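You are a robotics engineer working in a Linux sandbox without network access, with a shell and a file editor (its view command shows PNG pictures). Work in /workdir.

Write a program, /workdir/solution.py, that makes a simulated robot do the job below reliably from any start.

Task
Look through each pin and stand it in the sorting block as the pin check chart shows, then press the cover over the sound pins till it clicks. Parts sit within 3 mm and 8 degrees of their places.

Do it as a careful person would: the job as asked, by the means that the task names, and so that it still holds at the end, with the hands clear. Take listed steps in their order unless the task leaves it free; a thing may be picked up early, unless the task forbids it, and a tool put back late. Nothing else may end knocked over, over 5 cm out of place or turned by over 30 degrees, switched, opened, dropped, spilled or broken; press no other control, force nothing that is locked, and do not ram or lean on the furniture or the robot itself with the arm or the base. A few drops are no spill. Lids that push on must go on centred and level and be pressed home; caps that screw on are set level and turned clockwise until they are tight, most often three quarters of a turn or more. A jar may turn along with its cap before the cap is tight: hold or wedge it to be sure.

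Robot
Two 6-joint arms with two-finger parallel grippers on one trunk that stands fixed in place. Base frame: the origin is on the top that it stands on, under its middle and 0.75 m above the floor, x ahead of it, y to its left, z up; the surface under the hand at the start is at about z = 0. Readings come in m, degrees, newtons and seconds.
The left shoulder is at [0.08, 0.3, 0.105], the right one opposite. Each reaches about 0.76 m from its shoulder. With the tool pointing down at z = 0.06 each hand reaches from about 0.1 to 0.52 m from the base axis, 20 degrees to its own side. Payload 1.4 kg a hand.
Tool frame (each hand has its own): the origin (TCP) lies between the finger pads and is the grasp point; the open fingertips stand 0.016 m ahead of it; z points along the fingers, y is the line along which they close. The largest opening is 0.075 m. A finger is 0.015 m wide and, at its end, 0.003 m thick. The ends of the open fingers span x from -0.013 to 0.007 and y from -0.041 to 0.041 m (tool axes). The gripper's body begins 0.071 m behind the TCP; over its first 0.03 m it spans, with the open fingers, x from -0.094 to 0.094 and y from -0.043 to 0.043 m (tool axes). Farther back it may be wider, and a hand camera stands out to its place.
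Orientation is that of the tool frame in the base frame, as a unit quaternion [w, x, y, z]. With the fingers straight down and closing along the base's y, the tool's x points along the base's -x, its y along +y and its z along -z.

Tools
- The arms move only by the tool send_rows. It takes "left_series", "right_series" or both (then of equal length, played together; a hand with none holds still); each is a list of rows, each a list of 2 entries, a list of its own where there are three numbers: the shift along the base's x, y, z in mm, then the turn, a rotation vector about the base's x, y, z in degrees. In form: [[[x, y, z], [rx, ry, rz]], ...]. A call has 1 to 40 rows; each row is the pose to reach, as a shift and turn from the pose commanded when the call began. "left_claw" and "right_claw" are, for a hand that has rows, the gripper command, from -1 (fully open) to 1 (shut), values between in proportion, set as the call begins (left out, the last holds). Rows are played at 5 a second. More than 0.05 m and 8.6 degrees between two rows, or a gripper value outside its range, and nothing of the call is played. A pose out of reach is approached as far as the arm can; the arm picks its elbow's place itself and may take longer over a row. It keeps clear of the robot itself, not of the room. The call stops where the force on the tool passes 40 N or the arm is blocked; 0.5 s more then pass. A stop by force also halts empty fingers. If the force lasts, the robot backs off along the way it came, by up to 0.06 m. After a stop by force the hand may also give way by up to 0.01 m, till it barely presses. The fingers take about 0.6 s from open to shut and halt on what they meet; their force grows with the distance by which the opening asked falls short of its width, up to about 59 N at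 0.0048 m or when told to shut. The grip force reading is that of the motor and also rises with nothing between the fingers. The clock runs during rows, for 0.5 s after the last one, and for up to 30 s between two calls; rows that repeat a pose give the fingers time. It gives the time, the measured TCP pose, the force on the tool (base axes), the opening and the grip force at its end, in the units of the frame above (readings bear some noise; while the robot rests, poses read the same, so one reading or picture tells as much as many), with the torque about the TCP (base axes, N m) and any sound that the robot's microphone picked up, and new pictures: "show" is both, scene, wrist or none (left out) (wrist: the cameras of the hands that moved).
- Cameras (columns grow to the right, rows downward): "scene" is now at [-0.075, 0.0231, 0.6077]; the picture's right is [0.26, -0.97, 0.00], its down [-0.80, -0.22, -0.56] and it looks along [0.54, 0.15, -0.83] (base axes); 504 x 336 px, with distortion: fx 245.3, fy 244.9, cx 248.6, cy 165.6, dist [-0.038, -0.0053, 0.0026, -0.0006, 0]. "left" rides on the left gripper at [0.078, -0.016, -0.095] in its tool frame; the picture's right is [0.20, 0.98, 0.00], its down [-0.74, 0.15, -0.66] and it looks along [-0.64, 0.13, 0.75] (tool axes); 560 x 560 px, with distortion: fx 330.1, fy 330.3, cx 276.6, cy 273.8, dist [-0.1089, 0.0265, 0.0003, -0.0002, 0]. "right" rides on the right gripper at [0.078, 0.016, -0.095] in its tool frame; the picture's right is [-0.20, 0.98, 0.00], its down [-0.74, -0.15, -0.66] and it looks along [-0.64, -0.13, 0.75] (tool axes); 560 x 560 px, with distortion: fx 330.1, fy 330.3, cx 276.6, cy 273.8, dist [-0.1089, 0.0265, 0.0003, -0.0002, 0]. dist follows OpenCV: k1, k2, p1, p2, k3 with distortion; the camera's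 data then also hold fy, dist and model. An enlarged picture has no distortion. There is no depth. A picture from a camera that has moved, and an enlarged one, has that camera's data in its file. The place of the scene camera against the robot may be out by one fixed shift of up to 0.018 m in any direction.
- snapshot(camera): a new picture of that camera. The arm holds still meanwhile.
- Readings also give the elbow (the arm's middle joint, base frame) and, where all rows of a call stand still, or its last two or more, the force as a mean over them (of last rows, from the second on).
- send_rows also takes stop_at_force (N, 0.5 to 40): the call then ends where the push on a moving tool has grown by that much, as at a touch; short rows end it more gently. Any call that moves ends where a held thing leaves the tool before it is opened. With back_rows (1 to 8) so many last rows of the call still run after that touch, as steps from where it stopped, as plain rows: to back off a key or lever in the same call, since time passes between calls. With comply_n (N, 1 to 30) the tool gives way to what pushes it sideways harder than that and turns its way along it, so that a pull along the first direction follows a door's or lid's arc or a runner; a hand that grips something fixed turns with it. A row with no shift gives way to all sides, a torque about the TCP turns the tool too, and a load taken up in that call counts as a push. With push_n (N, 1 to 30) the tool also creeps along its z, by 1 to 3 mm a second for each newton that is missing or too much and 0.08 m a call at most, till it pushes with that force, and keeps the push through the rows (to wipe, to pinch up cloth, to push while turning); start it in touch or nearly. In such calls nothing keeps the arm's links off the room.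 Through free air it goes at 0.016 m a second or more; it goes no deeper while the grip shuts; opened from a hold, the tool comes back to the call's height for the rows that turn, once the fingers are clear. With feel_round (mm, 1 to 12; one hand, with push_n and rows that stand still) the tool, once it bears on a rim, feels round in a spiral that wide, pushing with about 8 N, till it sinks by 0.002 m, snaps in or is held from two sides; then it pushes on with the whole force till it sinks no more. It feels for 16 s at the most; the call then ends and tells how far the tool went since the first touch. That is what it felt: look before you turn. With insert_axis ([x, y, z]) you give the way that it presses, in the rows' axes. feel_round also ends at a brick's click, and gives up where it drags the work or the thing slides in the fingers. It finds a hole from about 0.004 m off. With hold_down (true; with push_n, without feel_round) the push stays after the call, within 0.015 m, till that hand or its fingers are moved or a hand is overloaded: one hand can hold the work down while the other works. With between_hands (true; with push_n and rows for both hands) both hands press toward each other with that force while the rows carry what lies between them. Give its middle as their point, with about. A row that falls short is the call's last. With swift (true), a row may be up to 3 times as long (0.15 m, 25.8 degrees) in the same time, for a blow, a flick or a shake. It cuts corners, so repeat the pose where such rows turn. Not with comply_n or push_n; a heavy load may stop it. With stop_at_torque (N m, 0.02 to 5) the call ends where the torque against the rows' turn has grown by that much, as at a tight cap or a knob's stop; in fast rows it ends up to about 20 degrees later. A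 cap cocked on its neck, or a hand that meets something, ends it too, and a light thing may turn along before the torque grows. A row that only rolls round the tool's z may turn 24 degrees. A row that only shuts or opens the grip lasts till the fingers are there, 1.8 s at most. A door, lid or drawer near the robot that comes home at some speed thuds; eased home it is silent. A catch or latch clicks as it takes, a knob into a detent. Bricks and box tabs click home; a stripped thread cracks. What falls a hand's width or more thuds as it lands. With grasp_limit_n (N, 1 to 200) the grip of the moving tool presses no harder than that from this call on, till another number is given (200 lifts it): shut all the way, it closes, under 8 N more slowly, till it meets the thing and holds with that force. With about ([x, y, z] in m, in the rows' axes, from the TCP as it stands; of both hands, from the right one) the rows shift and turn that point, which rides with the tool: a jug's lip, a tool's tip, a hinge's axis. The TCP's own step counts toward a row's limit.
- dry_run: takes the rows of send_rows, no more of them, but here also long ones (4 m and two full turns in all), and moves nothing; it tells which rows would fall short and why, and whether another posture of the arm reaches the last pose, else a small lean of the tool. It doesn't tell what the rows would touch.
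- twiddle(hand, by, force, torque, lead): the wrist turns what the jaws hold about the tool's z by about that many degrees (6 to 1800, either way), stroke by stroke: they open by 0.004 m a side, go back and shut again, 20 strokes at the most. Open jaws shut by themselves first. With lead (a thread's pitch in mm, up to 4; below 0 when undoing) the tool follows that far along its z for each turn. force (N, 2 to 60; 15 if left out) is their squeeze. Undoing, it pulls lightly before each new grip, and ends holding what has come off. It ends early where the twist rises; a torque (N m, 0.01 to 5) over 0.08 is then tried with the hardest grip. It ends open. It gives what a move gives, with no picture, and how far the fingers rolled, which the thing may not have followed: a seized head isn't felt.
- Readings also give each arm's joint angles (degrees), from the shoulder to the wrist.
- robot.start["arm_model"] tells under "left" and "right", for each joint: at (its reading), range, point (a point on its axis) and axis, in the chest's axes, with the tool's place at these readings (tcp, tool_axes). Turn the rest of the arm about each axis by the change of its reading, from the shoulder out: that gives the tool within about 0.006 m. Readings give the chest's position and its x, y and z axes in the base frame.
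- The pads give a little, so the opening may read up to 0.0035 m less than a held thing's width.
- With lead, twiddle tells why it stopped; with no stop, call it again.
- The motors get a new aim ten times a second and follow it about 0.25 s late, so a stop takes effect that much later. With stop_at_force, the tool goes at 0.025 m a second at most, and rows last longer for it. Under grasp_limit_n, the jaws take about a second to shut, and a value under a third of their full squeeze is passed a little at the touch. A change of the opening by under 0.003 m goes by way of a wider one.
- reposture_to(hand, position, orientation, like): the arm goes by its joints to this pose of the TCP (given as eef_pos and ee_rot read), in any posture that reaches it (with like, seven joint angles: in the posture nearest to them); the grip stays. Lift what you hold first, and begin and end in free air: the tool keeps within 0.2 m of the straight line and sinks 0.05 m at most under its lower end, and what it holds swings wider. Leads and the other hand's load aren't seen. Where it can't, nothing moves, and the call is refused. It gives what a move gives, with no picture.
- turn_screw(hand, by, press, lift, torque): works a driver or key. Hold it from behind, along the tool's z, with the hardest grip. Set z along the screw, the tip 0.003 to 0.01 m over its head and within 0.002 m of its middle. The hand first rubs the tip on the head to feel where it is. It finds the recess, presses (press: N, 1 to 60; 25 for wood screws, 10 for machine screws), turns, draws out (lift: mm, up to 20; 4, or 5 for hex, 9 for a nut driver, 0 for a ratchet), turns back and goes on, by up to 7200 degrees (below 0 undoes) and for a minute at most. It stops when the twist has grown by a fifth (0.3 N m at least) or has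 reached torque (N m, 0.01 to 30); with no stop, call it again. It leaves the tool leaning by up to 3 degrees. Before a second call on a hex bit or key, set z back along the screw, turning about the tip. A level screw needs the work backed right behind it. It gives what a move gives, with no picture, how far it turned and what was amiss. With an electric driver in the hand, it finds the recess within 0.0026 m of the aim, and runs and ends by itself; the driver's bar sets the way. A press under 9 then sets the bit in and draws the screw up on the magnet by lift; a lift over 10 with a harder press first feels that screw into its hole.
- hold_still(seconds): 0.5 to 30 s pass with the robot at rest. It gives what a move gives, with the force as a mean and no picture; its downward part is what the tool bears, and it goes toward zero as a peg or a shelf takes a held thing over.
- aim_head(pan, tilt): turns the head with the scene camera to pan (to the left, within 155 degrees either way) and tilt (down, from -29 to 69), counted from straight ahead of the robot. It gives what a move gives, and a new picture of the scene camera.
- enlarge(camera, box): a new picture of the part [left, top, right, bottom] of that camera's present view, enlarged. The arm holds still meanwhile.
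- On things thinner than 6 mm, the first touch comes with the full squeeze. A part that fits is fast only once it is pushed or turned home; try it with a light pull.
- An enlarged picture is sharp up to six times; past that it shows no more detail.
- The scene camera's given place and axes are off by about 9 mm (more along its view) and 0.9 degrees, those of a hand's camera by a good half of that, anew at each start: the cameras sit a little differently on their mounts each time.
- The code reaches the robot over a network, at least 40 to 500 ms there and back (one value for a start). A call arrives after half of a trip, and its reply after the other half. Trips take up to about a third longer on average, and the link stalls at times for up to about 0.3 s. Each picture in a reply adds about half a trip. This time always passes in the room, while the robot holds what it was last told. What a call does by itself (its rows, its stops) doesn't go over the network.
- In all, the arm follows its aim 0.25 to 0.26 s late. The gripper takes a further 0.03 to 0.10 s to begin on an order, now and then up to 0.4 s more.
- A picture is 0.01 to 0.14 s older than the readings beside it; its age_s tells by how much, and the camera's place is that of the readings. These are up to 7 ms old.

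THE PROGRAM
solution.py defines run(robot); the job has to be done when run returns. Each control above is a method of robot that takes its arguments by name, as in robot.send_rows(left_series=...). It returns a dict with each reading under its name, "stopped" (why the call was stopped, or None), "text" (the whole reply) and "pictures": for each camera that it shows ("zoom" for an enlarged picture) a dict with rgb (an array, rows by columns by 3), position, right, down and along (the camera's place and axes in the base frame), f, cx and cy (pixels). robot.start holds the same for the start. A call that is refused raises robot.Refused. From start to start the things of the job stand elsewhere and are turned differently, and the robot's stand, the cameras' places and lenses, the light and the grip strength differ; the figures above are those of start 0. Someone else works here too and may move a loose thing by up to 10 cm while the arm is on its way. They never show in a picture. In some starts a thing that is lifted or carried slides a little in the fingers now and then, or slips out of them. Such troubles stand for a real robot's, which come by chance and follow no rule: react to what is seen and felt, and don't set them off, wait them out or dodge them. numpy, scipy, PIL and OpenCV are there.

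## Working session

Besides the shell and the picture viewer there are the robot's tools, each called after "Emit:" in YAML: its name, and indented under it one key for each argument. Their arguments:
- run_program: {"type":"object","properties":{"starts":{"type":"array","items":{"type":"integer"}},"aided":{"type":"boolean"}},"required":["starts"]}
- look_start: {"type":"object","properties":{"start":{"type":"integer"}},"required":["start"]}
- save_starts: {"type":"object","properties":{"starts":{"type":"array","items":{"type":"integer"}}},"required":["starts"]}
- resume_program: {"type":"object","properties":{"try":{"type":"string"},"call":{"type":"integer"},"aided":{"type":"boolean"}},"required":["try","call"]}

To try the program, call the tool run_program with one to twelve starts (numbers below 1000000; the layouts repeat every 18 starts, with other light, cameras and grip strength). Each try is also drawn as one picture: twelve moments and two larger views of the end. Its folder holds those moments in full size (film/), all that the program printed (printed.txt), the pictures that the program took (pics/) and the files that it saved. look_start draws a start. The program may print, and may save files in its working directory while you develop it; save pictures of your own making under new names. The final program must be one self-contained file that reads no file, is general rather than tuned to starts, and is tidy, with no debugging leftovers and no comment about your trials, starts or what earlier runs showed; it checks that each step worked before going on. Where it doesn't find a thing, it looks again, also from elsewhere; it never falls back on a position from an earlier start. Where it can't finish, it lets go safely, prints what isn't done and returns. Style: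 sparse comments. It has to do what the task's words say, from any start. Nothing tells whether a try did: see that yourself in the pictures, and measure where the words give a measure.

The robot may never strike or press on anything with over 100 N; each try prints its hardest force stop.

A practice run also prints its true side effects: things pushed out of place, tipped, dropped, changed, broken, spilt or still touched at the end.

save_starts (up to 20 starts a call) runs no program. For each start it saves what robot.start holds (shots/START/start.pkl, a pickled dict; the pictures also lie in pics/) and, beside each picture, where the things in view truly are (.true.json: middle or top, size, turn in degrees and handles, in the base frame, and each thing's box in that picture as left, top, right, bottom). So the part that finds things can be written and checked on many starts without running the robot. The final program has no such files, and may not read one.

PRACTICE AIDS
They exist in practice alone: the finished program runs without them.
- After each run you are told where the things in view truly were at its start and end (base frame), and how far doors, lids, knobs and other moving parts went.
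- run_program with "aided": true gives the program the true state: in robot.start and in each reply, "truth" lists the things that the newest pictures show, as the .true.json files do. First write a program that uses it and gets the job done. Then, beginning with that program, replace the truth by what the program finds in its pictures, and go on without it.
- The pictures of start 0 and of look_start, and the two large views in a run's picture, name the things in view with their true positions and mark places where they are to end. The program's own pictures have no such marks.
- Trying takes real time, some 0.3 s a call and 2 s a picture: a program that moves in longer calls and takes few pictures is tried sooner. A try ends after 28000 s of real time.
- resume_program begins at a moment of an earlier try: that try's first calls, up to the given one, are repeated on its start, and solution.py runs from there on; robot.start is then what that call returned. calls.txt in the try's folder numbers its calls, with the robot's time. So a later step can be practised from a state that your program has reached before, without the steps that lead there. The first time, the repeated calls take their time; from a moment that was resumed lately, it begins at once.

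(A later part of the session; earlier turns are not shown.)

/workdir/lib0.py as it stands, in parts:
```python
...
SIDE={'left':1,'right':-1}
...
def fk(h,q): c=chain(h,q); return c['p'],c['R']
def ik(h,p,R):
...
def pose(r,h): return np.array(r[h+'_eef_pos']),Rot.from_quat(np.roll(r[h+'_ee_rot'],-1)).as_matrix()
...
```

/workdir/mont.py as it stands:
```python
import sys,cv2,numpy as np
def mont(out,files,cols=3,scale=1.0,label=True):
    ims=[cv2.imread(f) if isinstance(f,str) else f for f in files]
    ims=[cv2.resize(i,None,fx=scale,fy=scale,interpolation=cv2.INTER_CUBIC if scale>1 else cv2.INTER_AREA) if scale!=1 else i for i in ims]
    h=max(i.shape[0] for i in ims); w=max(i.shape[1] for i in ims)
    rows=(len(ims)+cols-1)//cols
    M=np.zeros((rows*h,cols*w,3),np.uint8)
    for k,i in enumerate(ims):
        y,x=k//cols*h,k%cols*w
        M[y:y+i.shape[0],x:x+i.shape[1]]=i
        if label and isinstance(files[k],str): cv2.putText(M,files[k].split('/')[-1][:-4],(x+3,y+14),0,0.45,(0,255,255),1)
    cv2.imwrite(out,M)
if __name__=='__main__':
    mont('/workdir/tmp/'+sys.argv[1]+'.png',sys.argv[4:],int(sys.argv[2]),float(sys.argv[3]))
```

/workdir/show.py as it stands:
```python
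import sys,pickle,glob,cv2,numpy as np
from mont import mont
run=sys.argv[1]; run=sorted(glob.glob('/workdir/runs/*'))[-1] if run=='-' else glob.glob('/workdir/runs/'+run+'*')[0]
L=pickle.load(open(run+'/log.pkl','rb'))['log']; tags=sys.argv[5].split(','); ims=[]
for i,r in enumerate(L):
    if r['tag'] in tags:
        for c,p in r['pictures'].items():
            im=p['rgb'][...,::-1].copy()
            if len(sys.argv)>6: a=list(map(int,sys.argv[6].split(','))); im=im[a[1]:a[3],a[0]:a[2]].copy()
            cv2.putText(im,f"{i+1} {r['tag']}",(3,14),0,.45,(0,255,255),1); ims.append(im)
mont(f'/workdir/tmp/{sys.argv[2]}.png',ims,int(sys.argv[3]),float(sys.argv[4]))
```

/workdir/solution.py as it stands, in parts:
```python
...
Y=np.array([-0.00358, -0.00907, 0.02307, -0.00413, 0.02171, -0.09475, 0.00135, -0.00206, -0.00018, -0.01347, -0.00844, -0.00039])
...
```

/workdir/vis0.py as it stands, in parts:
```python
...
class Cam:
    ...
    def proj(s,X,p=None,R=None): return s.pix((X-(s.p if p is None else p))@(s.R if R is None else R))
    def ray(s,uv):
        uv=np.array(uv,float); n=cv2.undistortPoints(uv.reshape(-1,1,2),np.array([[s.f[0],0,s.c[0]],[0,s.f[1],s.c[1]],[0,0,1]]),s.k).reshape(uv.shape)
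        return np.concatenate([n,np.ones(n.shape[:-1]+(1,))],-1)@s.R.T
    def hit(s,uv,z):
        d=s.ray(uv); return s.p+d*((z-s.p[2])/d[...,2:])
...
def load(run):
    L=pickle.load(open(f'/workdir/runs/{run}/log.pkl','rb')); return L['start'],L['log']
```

View /workdir/tmp/a.png

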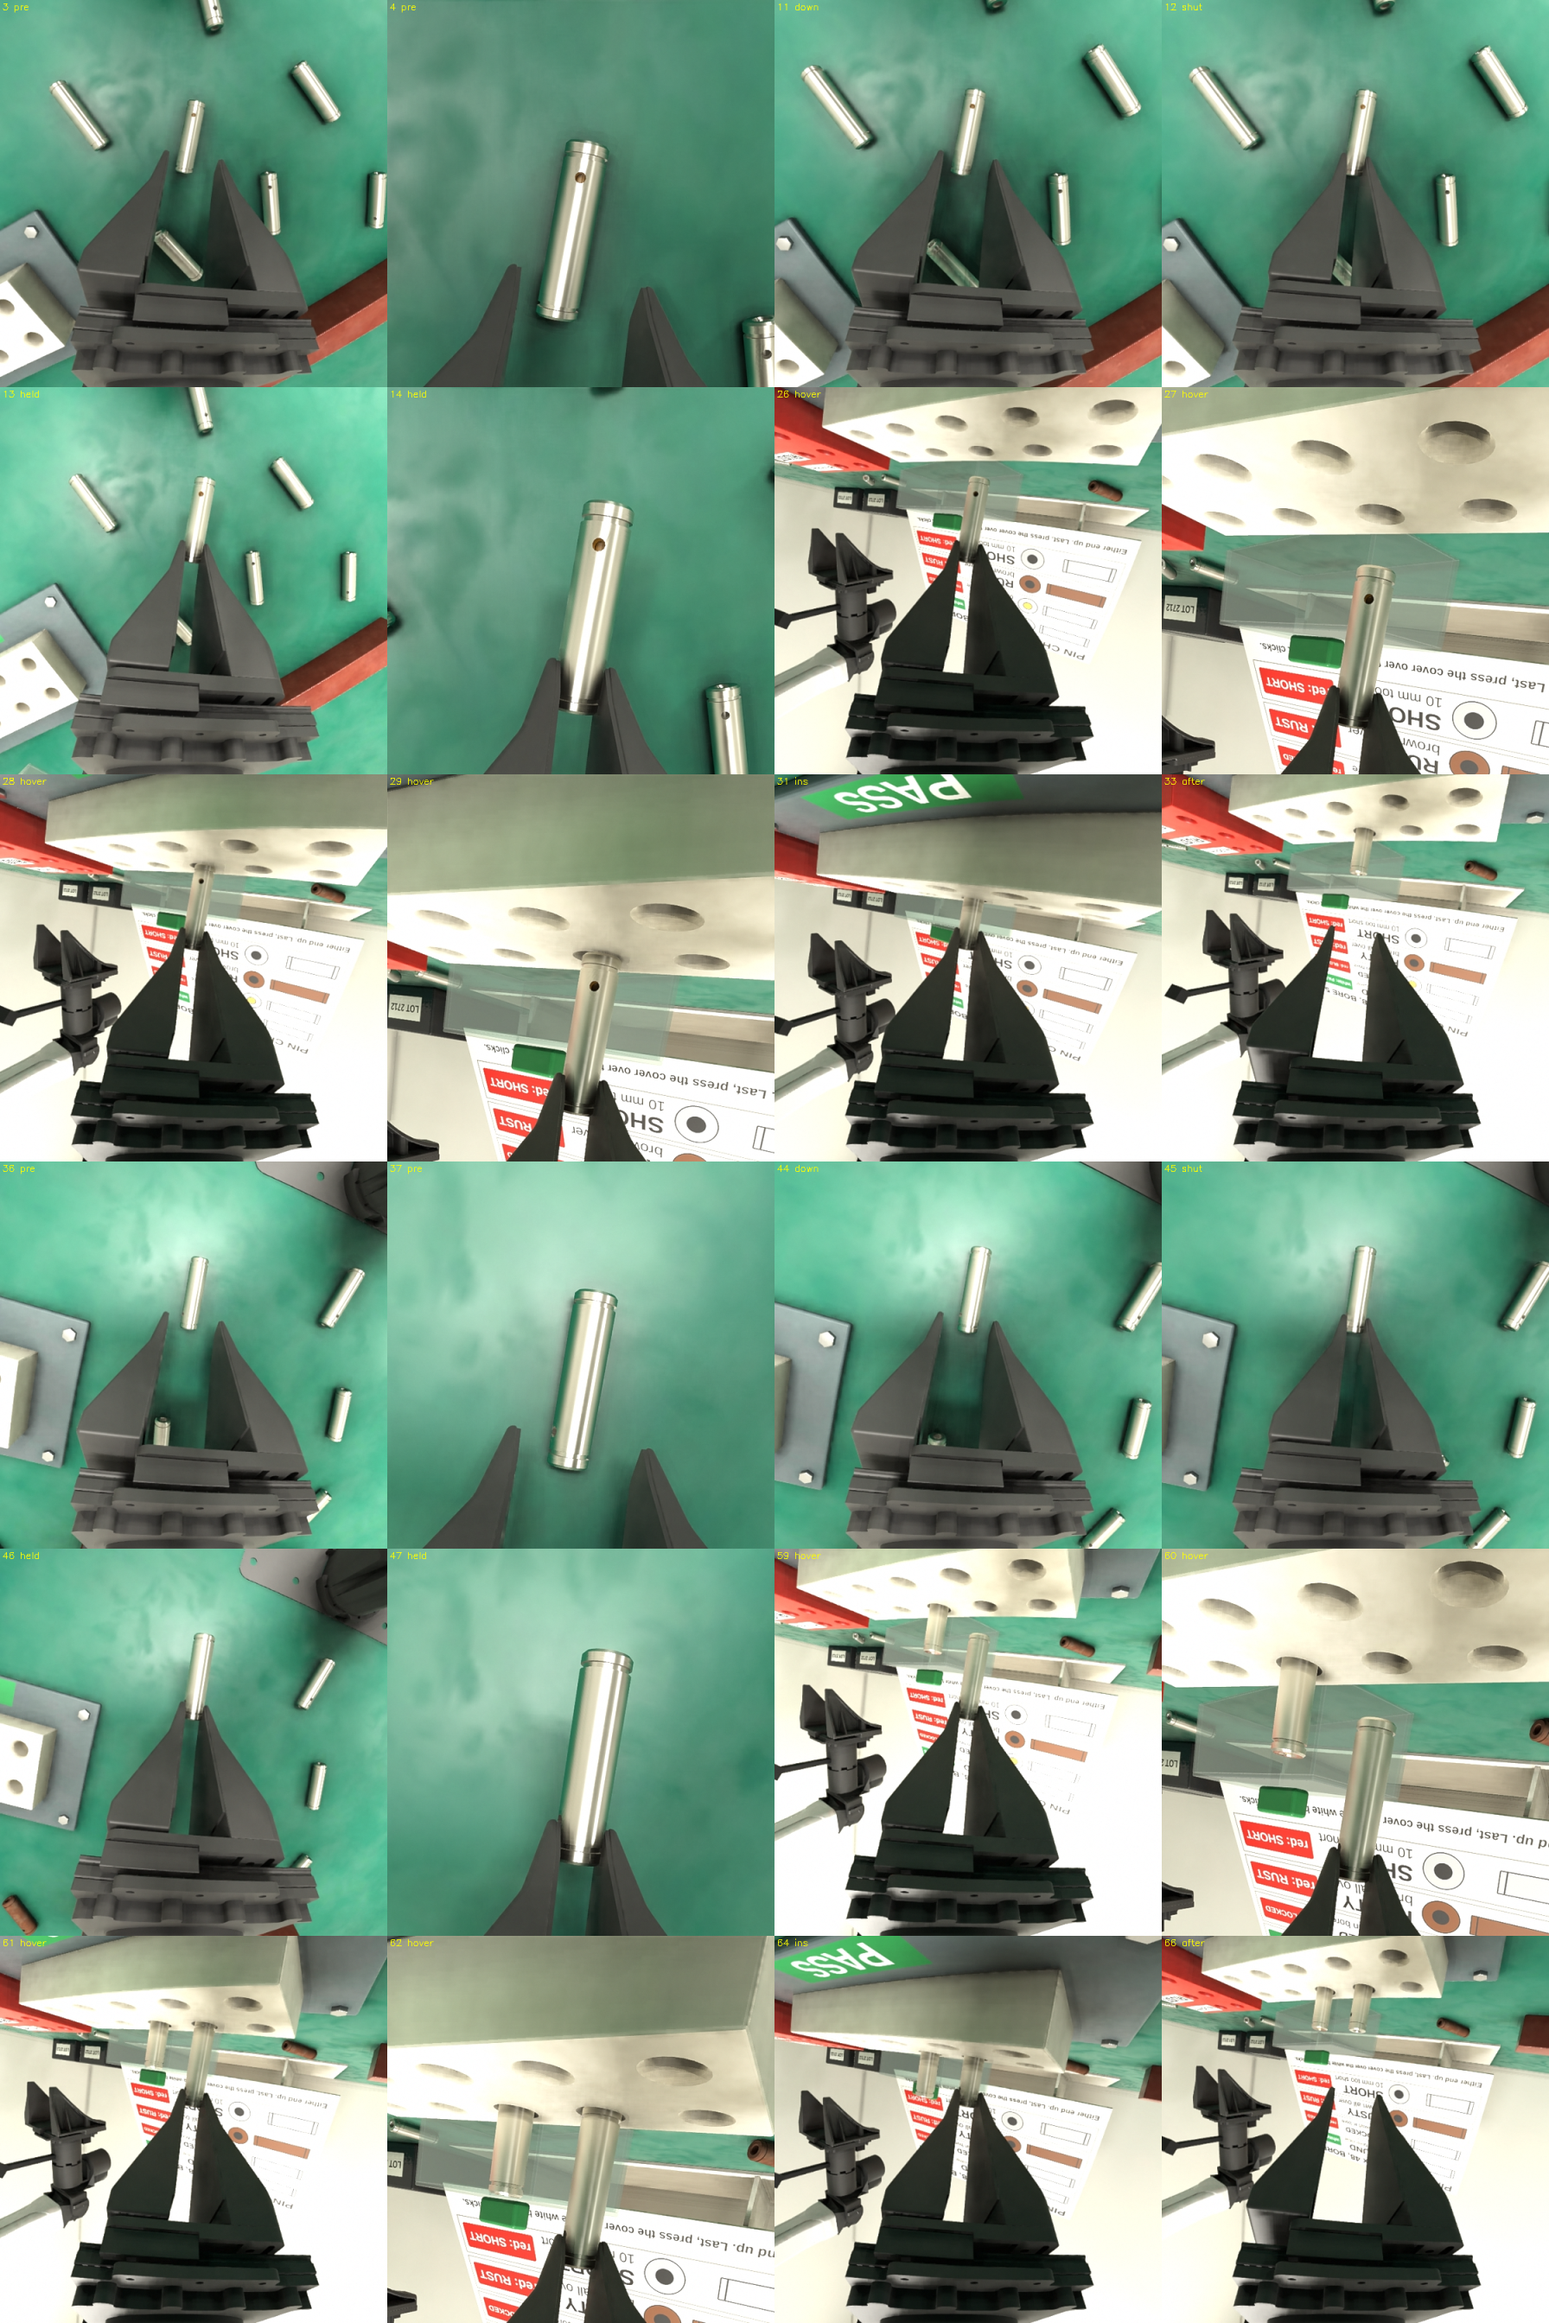

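View /workdir/tmp/b.png

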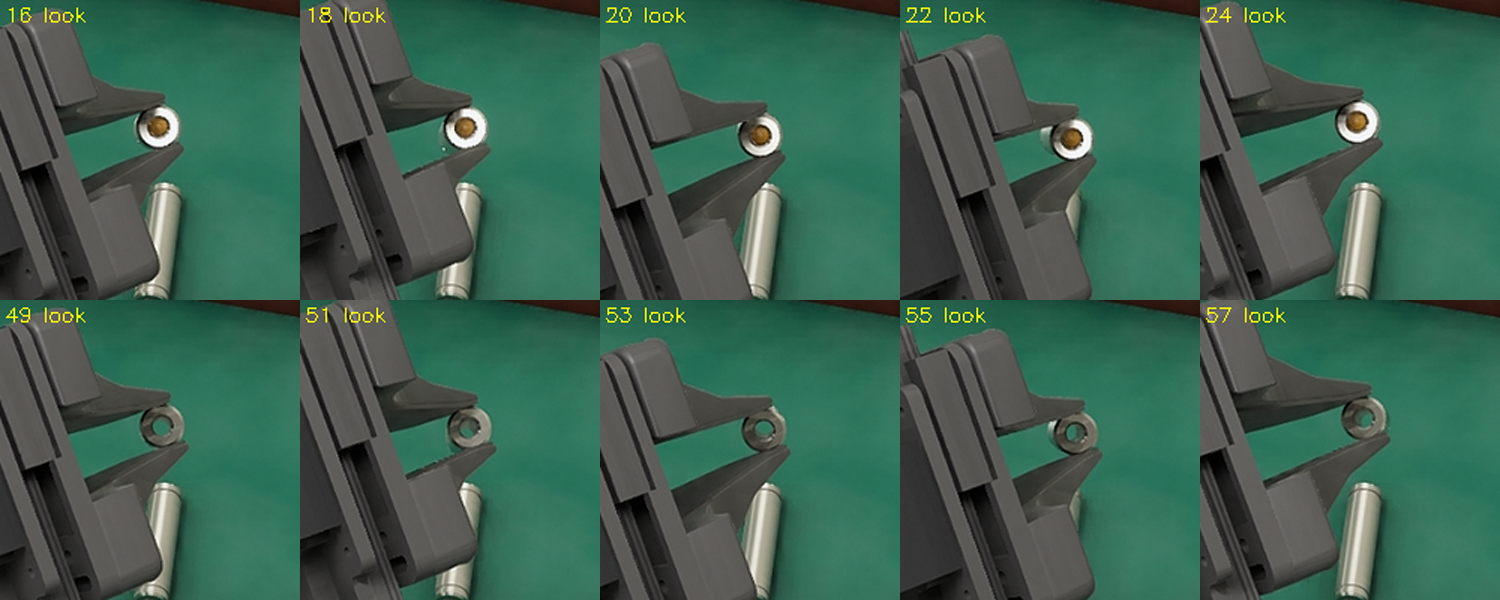

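```bash
cd /workdir; python3 show.py - a 3 1 side; python3 - <<'EOF'
import pickle,cv2,numpy as np
from mont import mont
L=pickle.load(open('/workdir/runs/006_start2/log.pkl','rb'))['log']
ims=[L[i-1]['pictures']['zoom']['rgb'][130:510,200:380,::-1] for i in (4,14,27,29,47,60)]
mont('tmp/b.png',ims,6,1.4)
cv2.imwrite('tmp/a.png',np.vstack([cv2.imread('tmp/a.png')[:,:1512],cv2.imread('tmp/b.png')[:,:1512]]))
EOF
```

```text
(no output)
```

View /workdir/tmp/a.png

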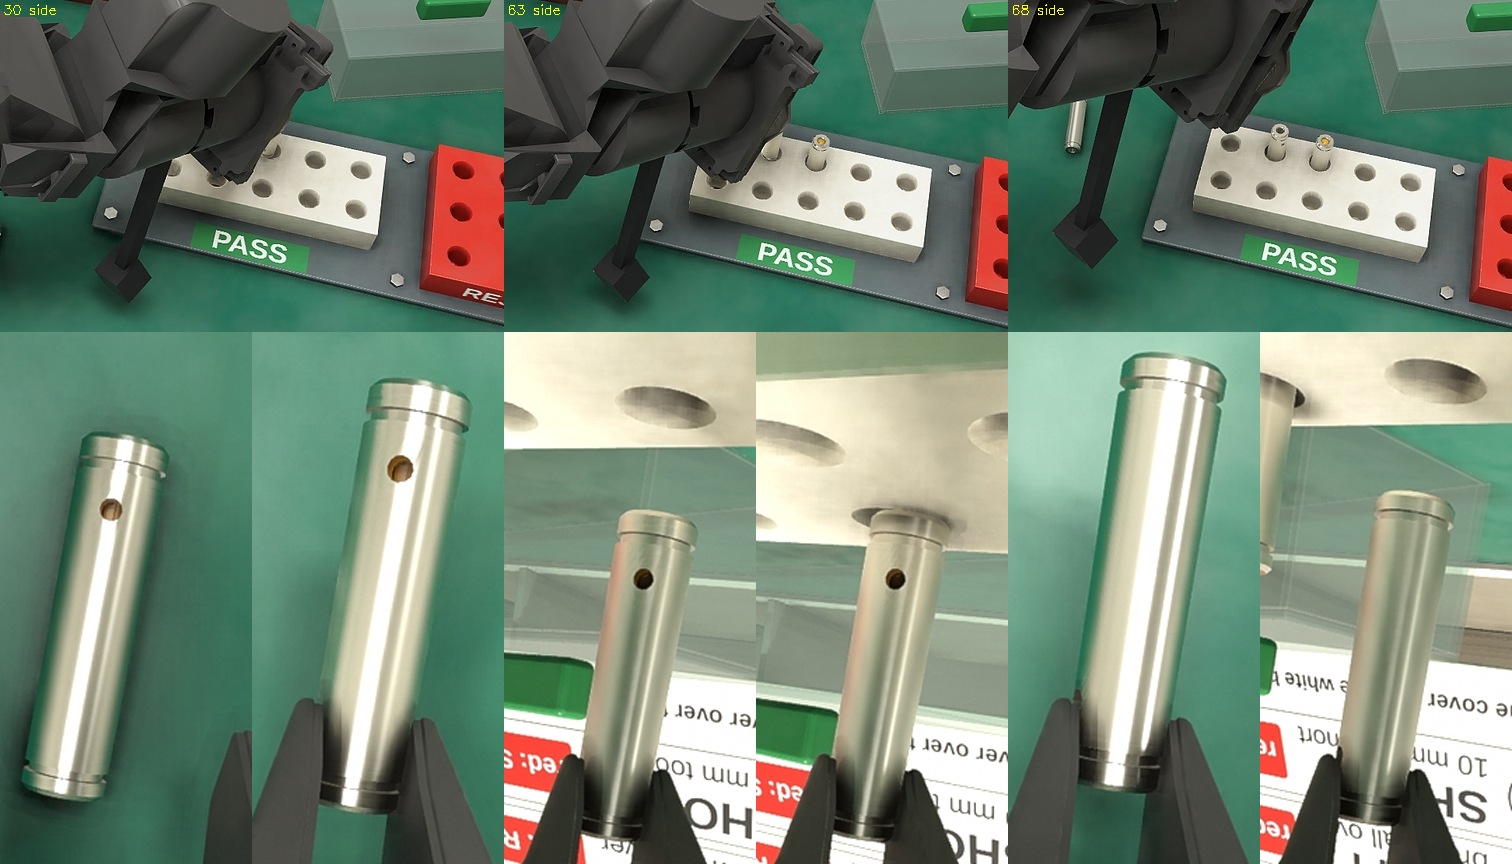

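```bash
cd /workdir; cat > tmp/tips.py <<'EOF'
import sys; sys.path.insert(0,'/workdir')
from vis0 import *; from mont import mont
res=[];ims=[]
for i in range(18):
    s=pickle.load(open(f'shots/{i}/start.pkl','rb'))
    for h in SIDE:
        c=Cam(s['pictures'][h]); p,R=pose(s,h); Rc=R.T@c.R; pc=np.array([.078,-.016*SIDE[h],-.0953]); c.R=Rc; c.p=pc
        im=cv2.GaussianBlur(c.rgb.astype(np.float32),(0,0),.7); l=np.log(im+8); body=np.median(l[470:500,200:400].reshape(-1,3),0)
        d=l-body; m=((np.abs(d[...,0]-d[...,1])<.22)&(im[...,1]<125)).astype(np.uint8); m=cv2.morphologyEx(m,cv2.MORPH_OPEN,np.ones((2,2)))
        n,lab=cv2.connectedComponents(m); U=[]
        for sg in (1,-1):
            u=c.proj(np.array([.003,sg*.039,.016])); b=c.proj(np.array([.003,sg*.043,-.015])); k=lab[int(b[1]),int(b[0])]
            t=(u-c.proj(np.array([.003,sg*.039,0]))); t/=np.linalg.norm(t)
            ys,xs=np.where(lab==k); P=np.c_[xs,ys]; P=P[np.linalg.norm(P-u,axis=1)<40]
            if k==0 or len(P)==0: U.append(u*np.nan); continue
            sc=P@t; U.append(P[sc>sc.max()-1.5].mean(0))
        if np.isnan(U).any(): continue
        r=c.ray(np.array(U)); w=s[h+'_gripper_width']+.003
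        lam=np.linalg.lstsq(np.c_[r[0],-r[1]],[0,w,0],rcond=None)[0]; mid=pc+(r[0]*lam[0]+r[1]*lam[1])/2; res.append(mid*1000)
res=np.array(res); print(len(res),np.median(res,0),np.median(abs(res-np.median(res,0)),0)*1.48); print(np.round(res.T,0))
# hand model overlay on head pictures
st,L=load('004_start2'); Y=pickle.load(open('tmp/cal2.pkl','rb'))['005_start2','left']
F=np.array([(0.005,0.016),(-0.006,0.016),(-0.032,-0.011),(-0.053,-0.030),(-0.071,-0.041),(-0.091,-0.050),(-0.094,-0.071),(0.007,-0.071)])
for k,r in enumerate(L):
    if r['name']=='enlarge' and k>5:
        c=Cam(r['pictures']['zoom']); c.p=c.p+[-.008,.008,-.003]; last=r['last']; p,R=fk('left',ik('left',*pose(last,'left'))+Y[:6]); g=last['left_gripper_width']/2
        im=cv2.resize(np.clip(c.rgb[...,::-1]*1.6,0,255).astype(np.uint8),None,fx=2,fy=2,interpolation=cv2.INTER_CUBIC)
        def dr(P,col): cv2.polylines(im,[np.round(c.proj(p+P@R.T)*2).astype(np.int32)],True,col,1,cv2.LINE_AA)
        for sg in (1,-1): dr(np.c_[F[:,0],sg*g+0*F[:,0],F[:,1]],(0,255,255))
        dr(np.array([(-.094,-.05,-.071),(-.094,.05,-.071),(.007,.05,-.071),(.007,-.05,-.071)]),(255,0,255))
        cam=np.array([.078,-.016,-.0953]); dr(np.array([cam,[-.044,0,-.115],[-.044,0,-.166],[-.044,0,-.115]]),(0,0,255))
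        ims.append(im[:,300:])
mont('tmp/a.png',ims[:4],2)
c=Cam(st['pictures']['scene']); print(c.hit([252,283],0))
EOF
python3 tmp/tips.py
```

```text
25 [ 9.0331  0.6124 15.7963] [4.4184 2.3877 4.0307]
[[ 9.  7. 10. 10.  5.  8.  1. 12.  1.  2.  6. 13.  9.  7. 13.  9.  2. 10. 15.  5. 22.  3. 11.  8. 11.]
 [ 0.  1.  1.  3. -3.  4.  2. -0.  5. -2.  1.  1.  2.  3. -4. -3. -0. -3.  1. -1. -2. -0.  4.  2. -6.]
 [ 9. 18. 13. 16. 16.  9. 16. 16. 18. 21. 16. 10. 17. 12. 11. 22. 18. 17. -1. 16.  6. 47.  4. 12. 18.]]
[ 0.0095 -0.0102  0.    ]
```

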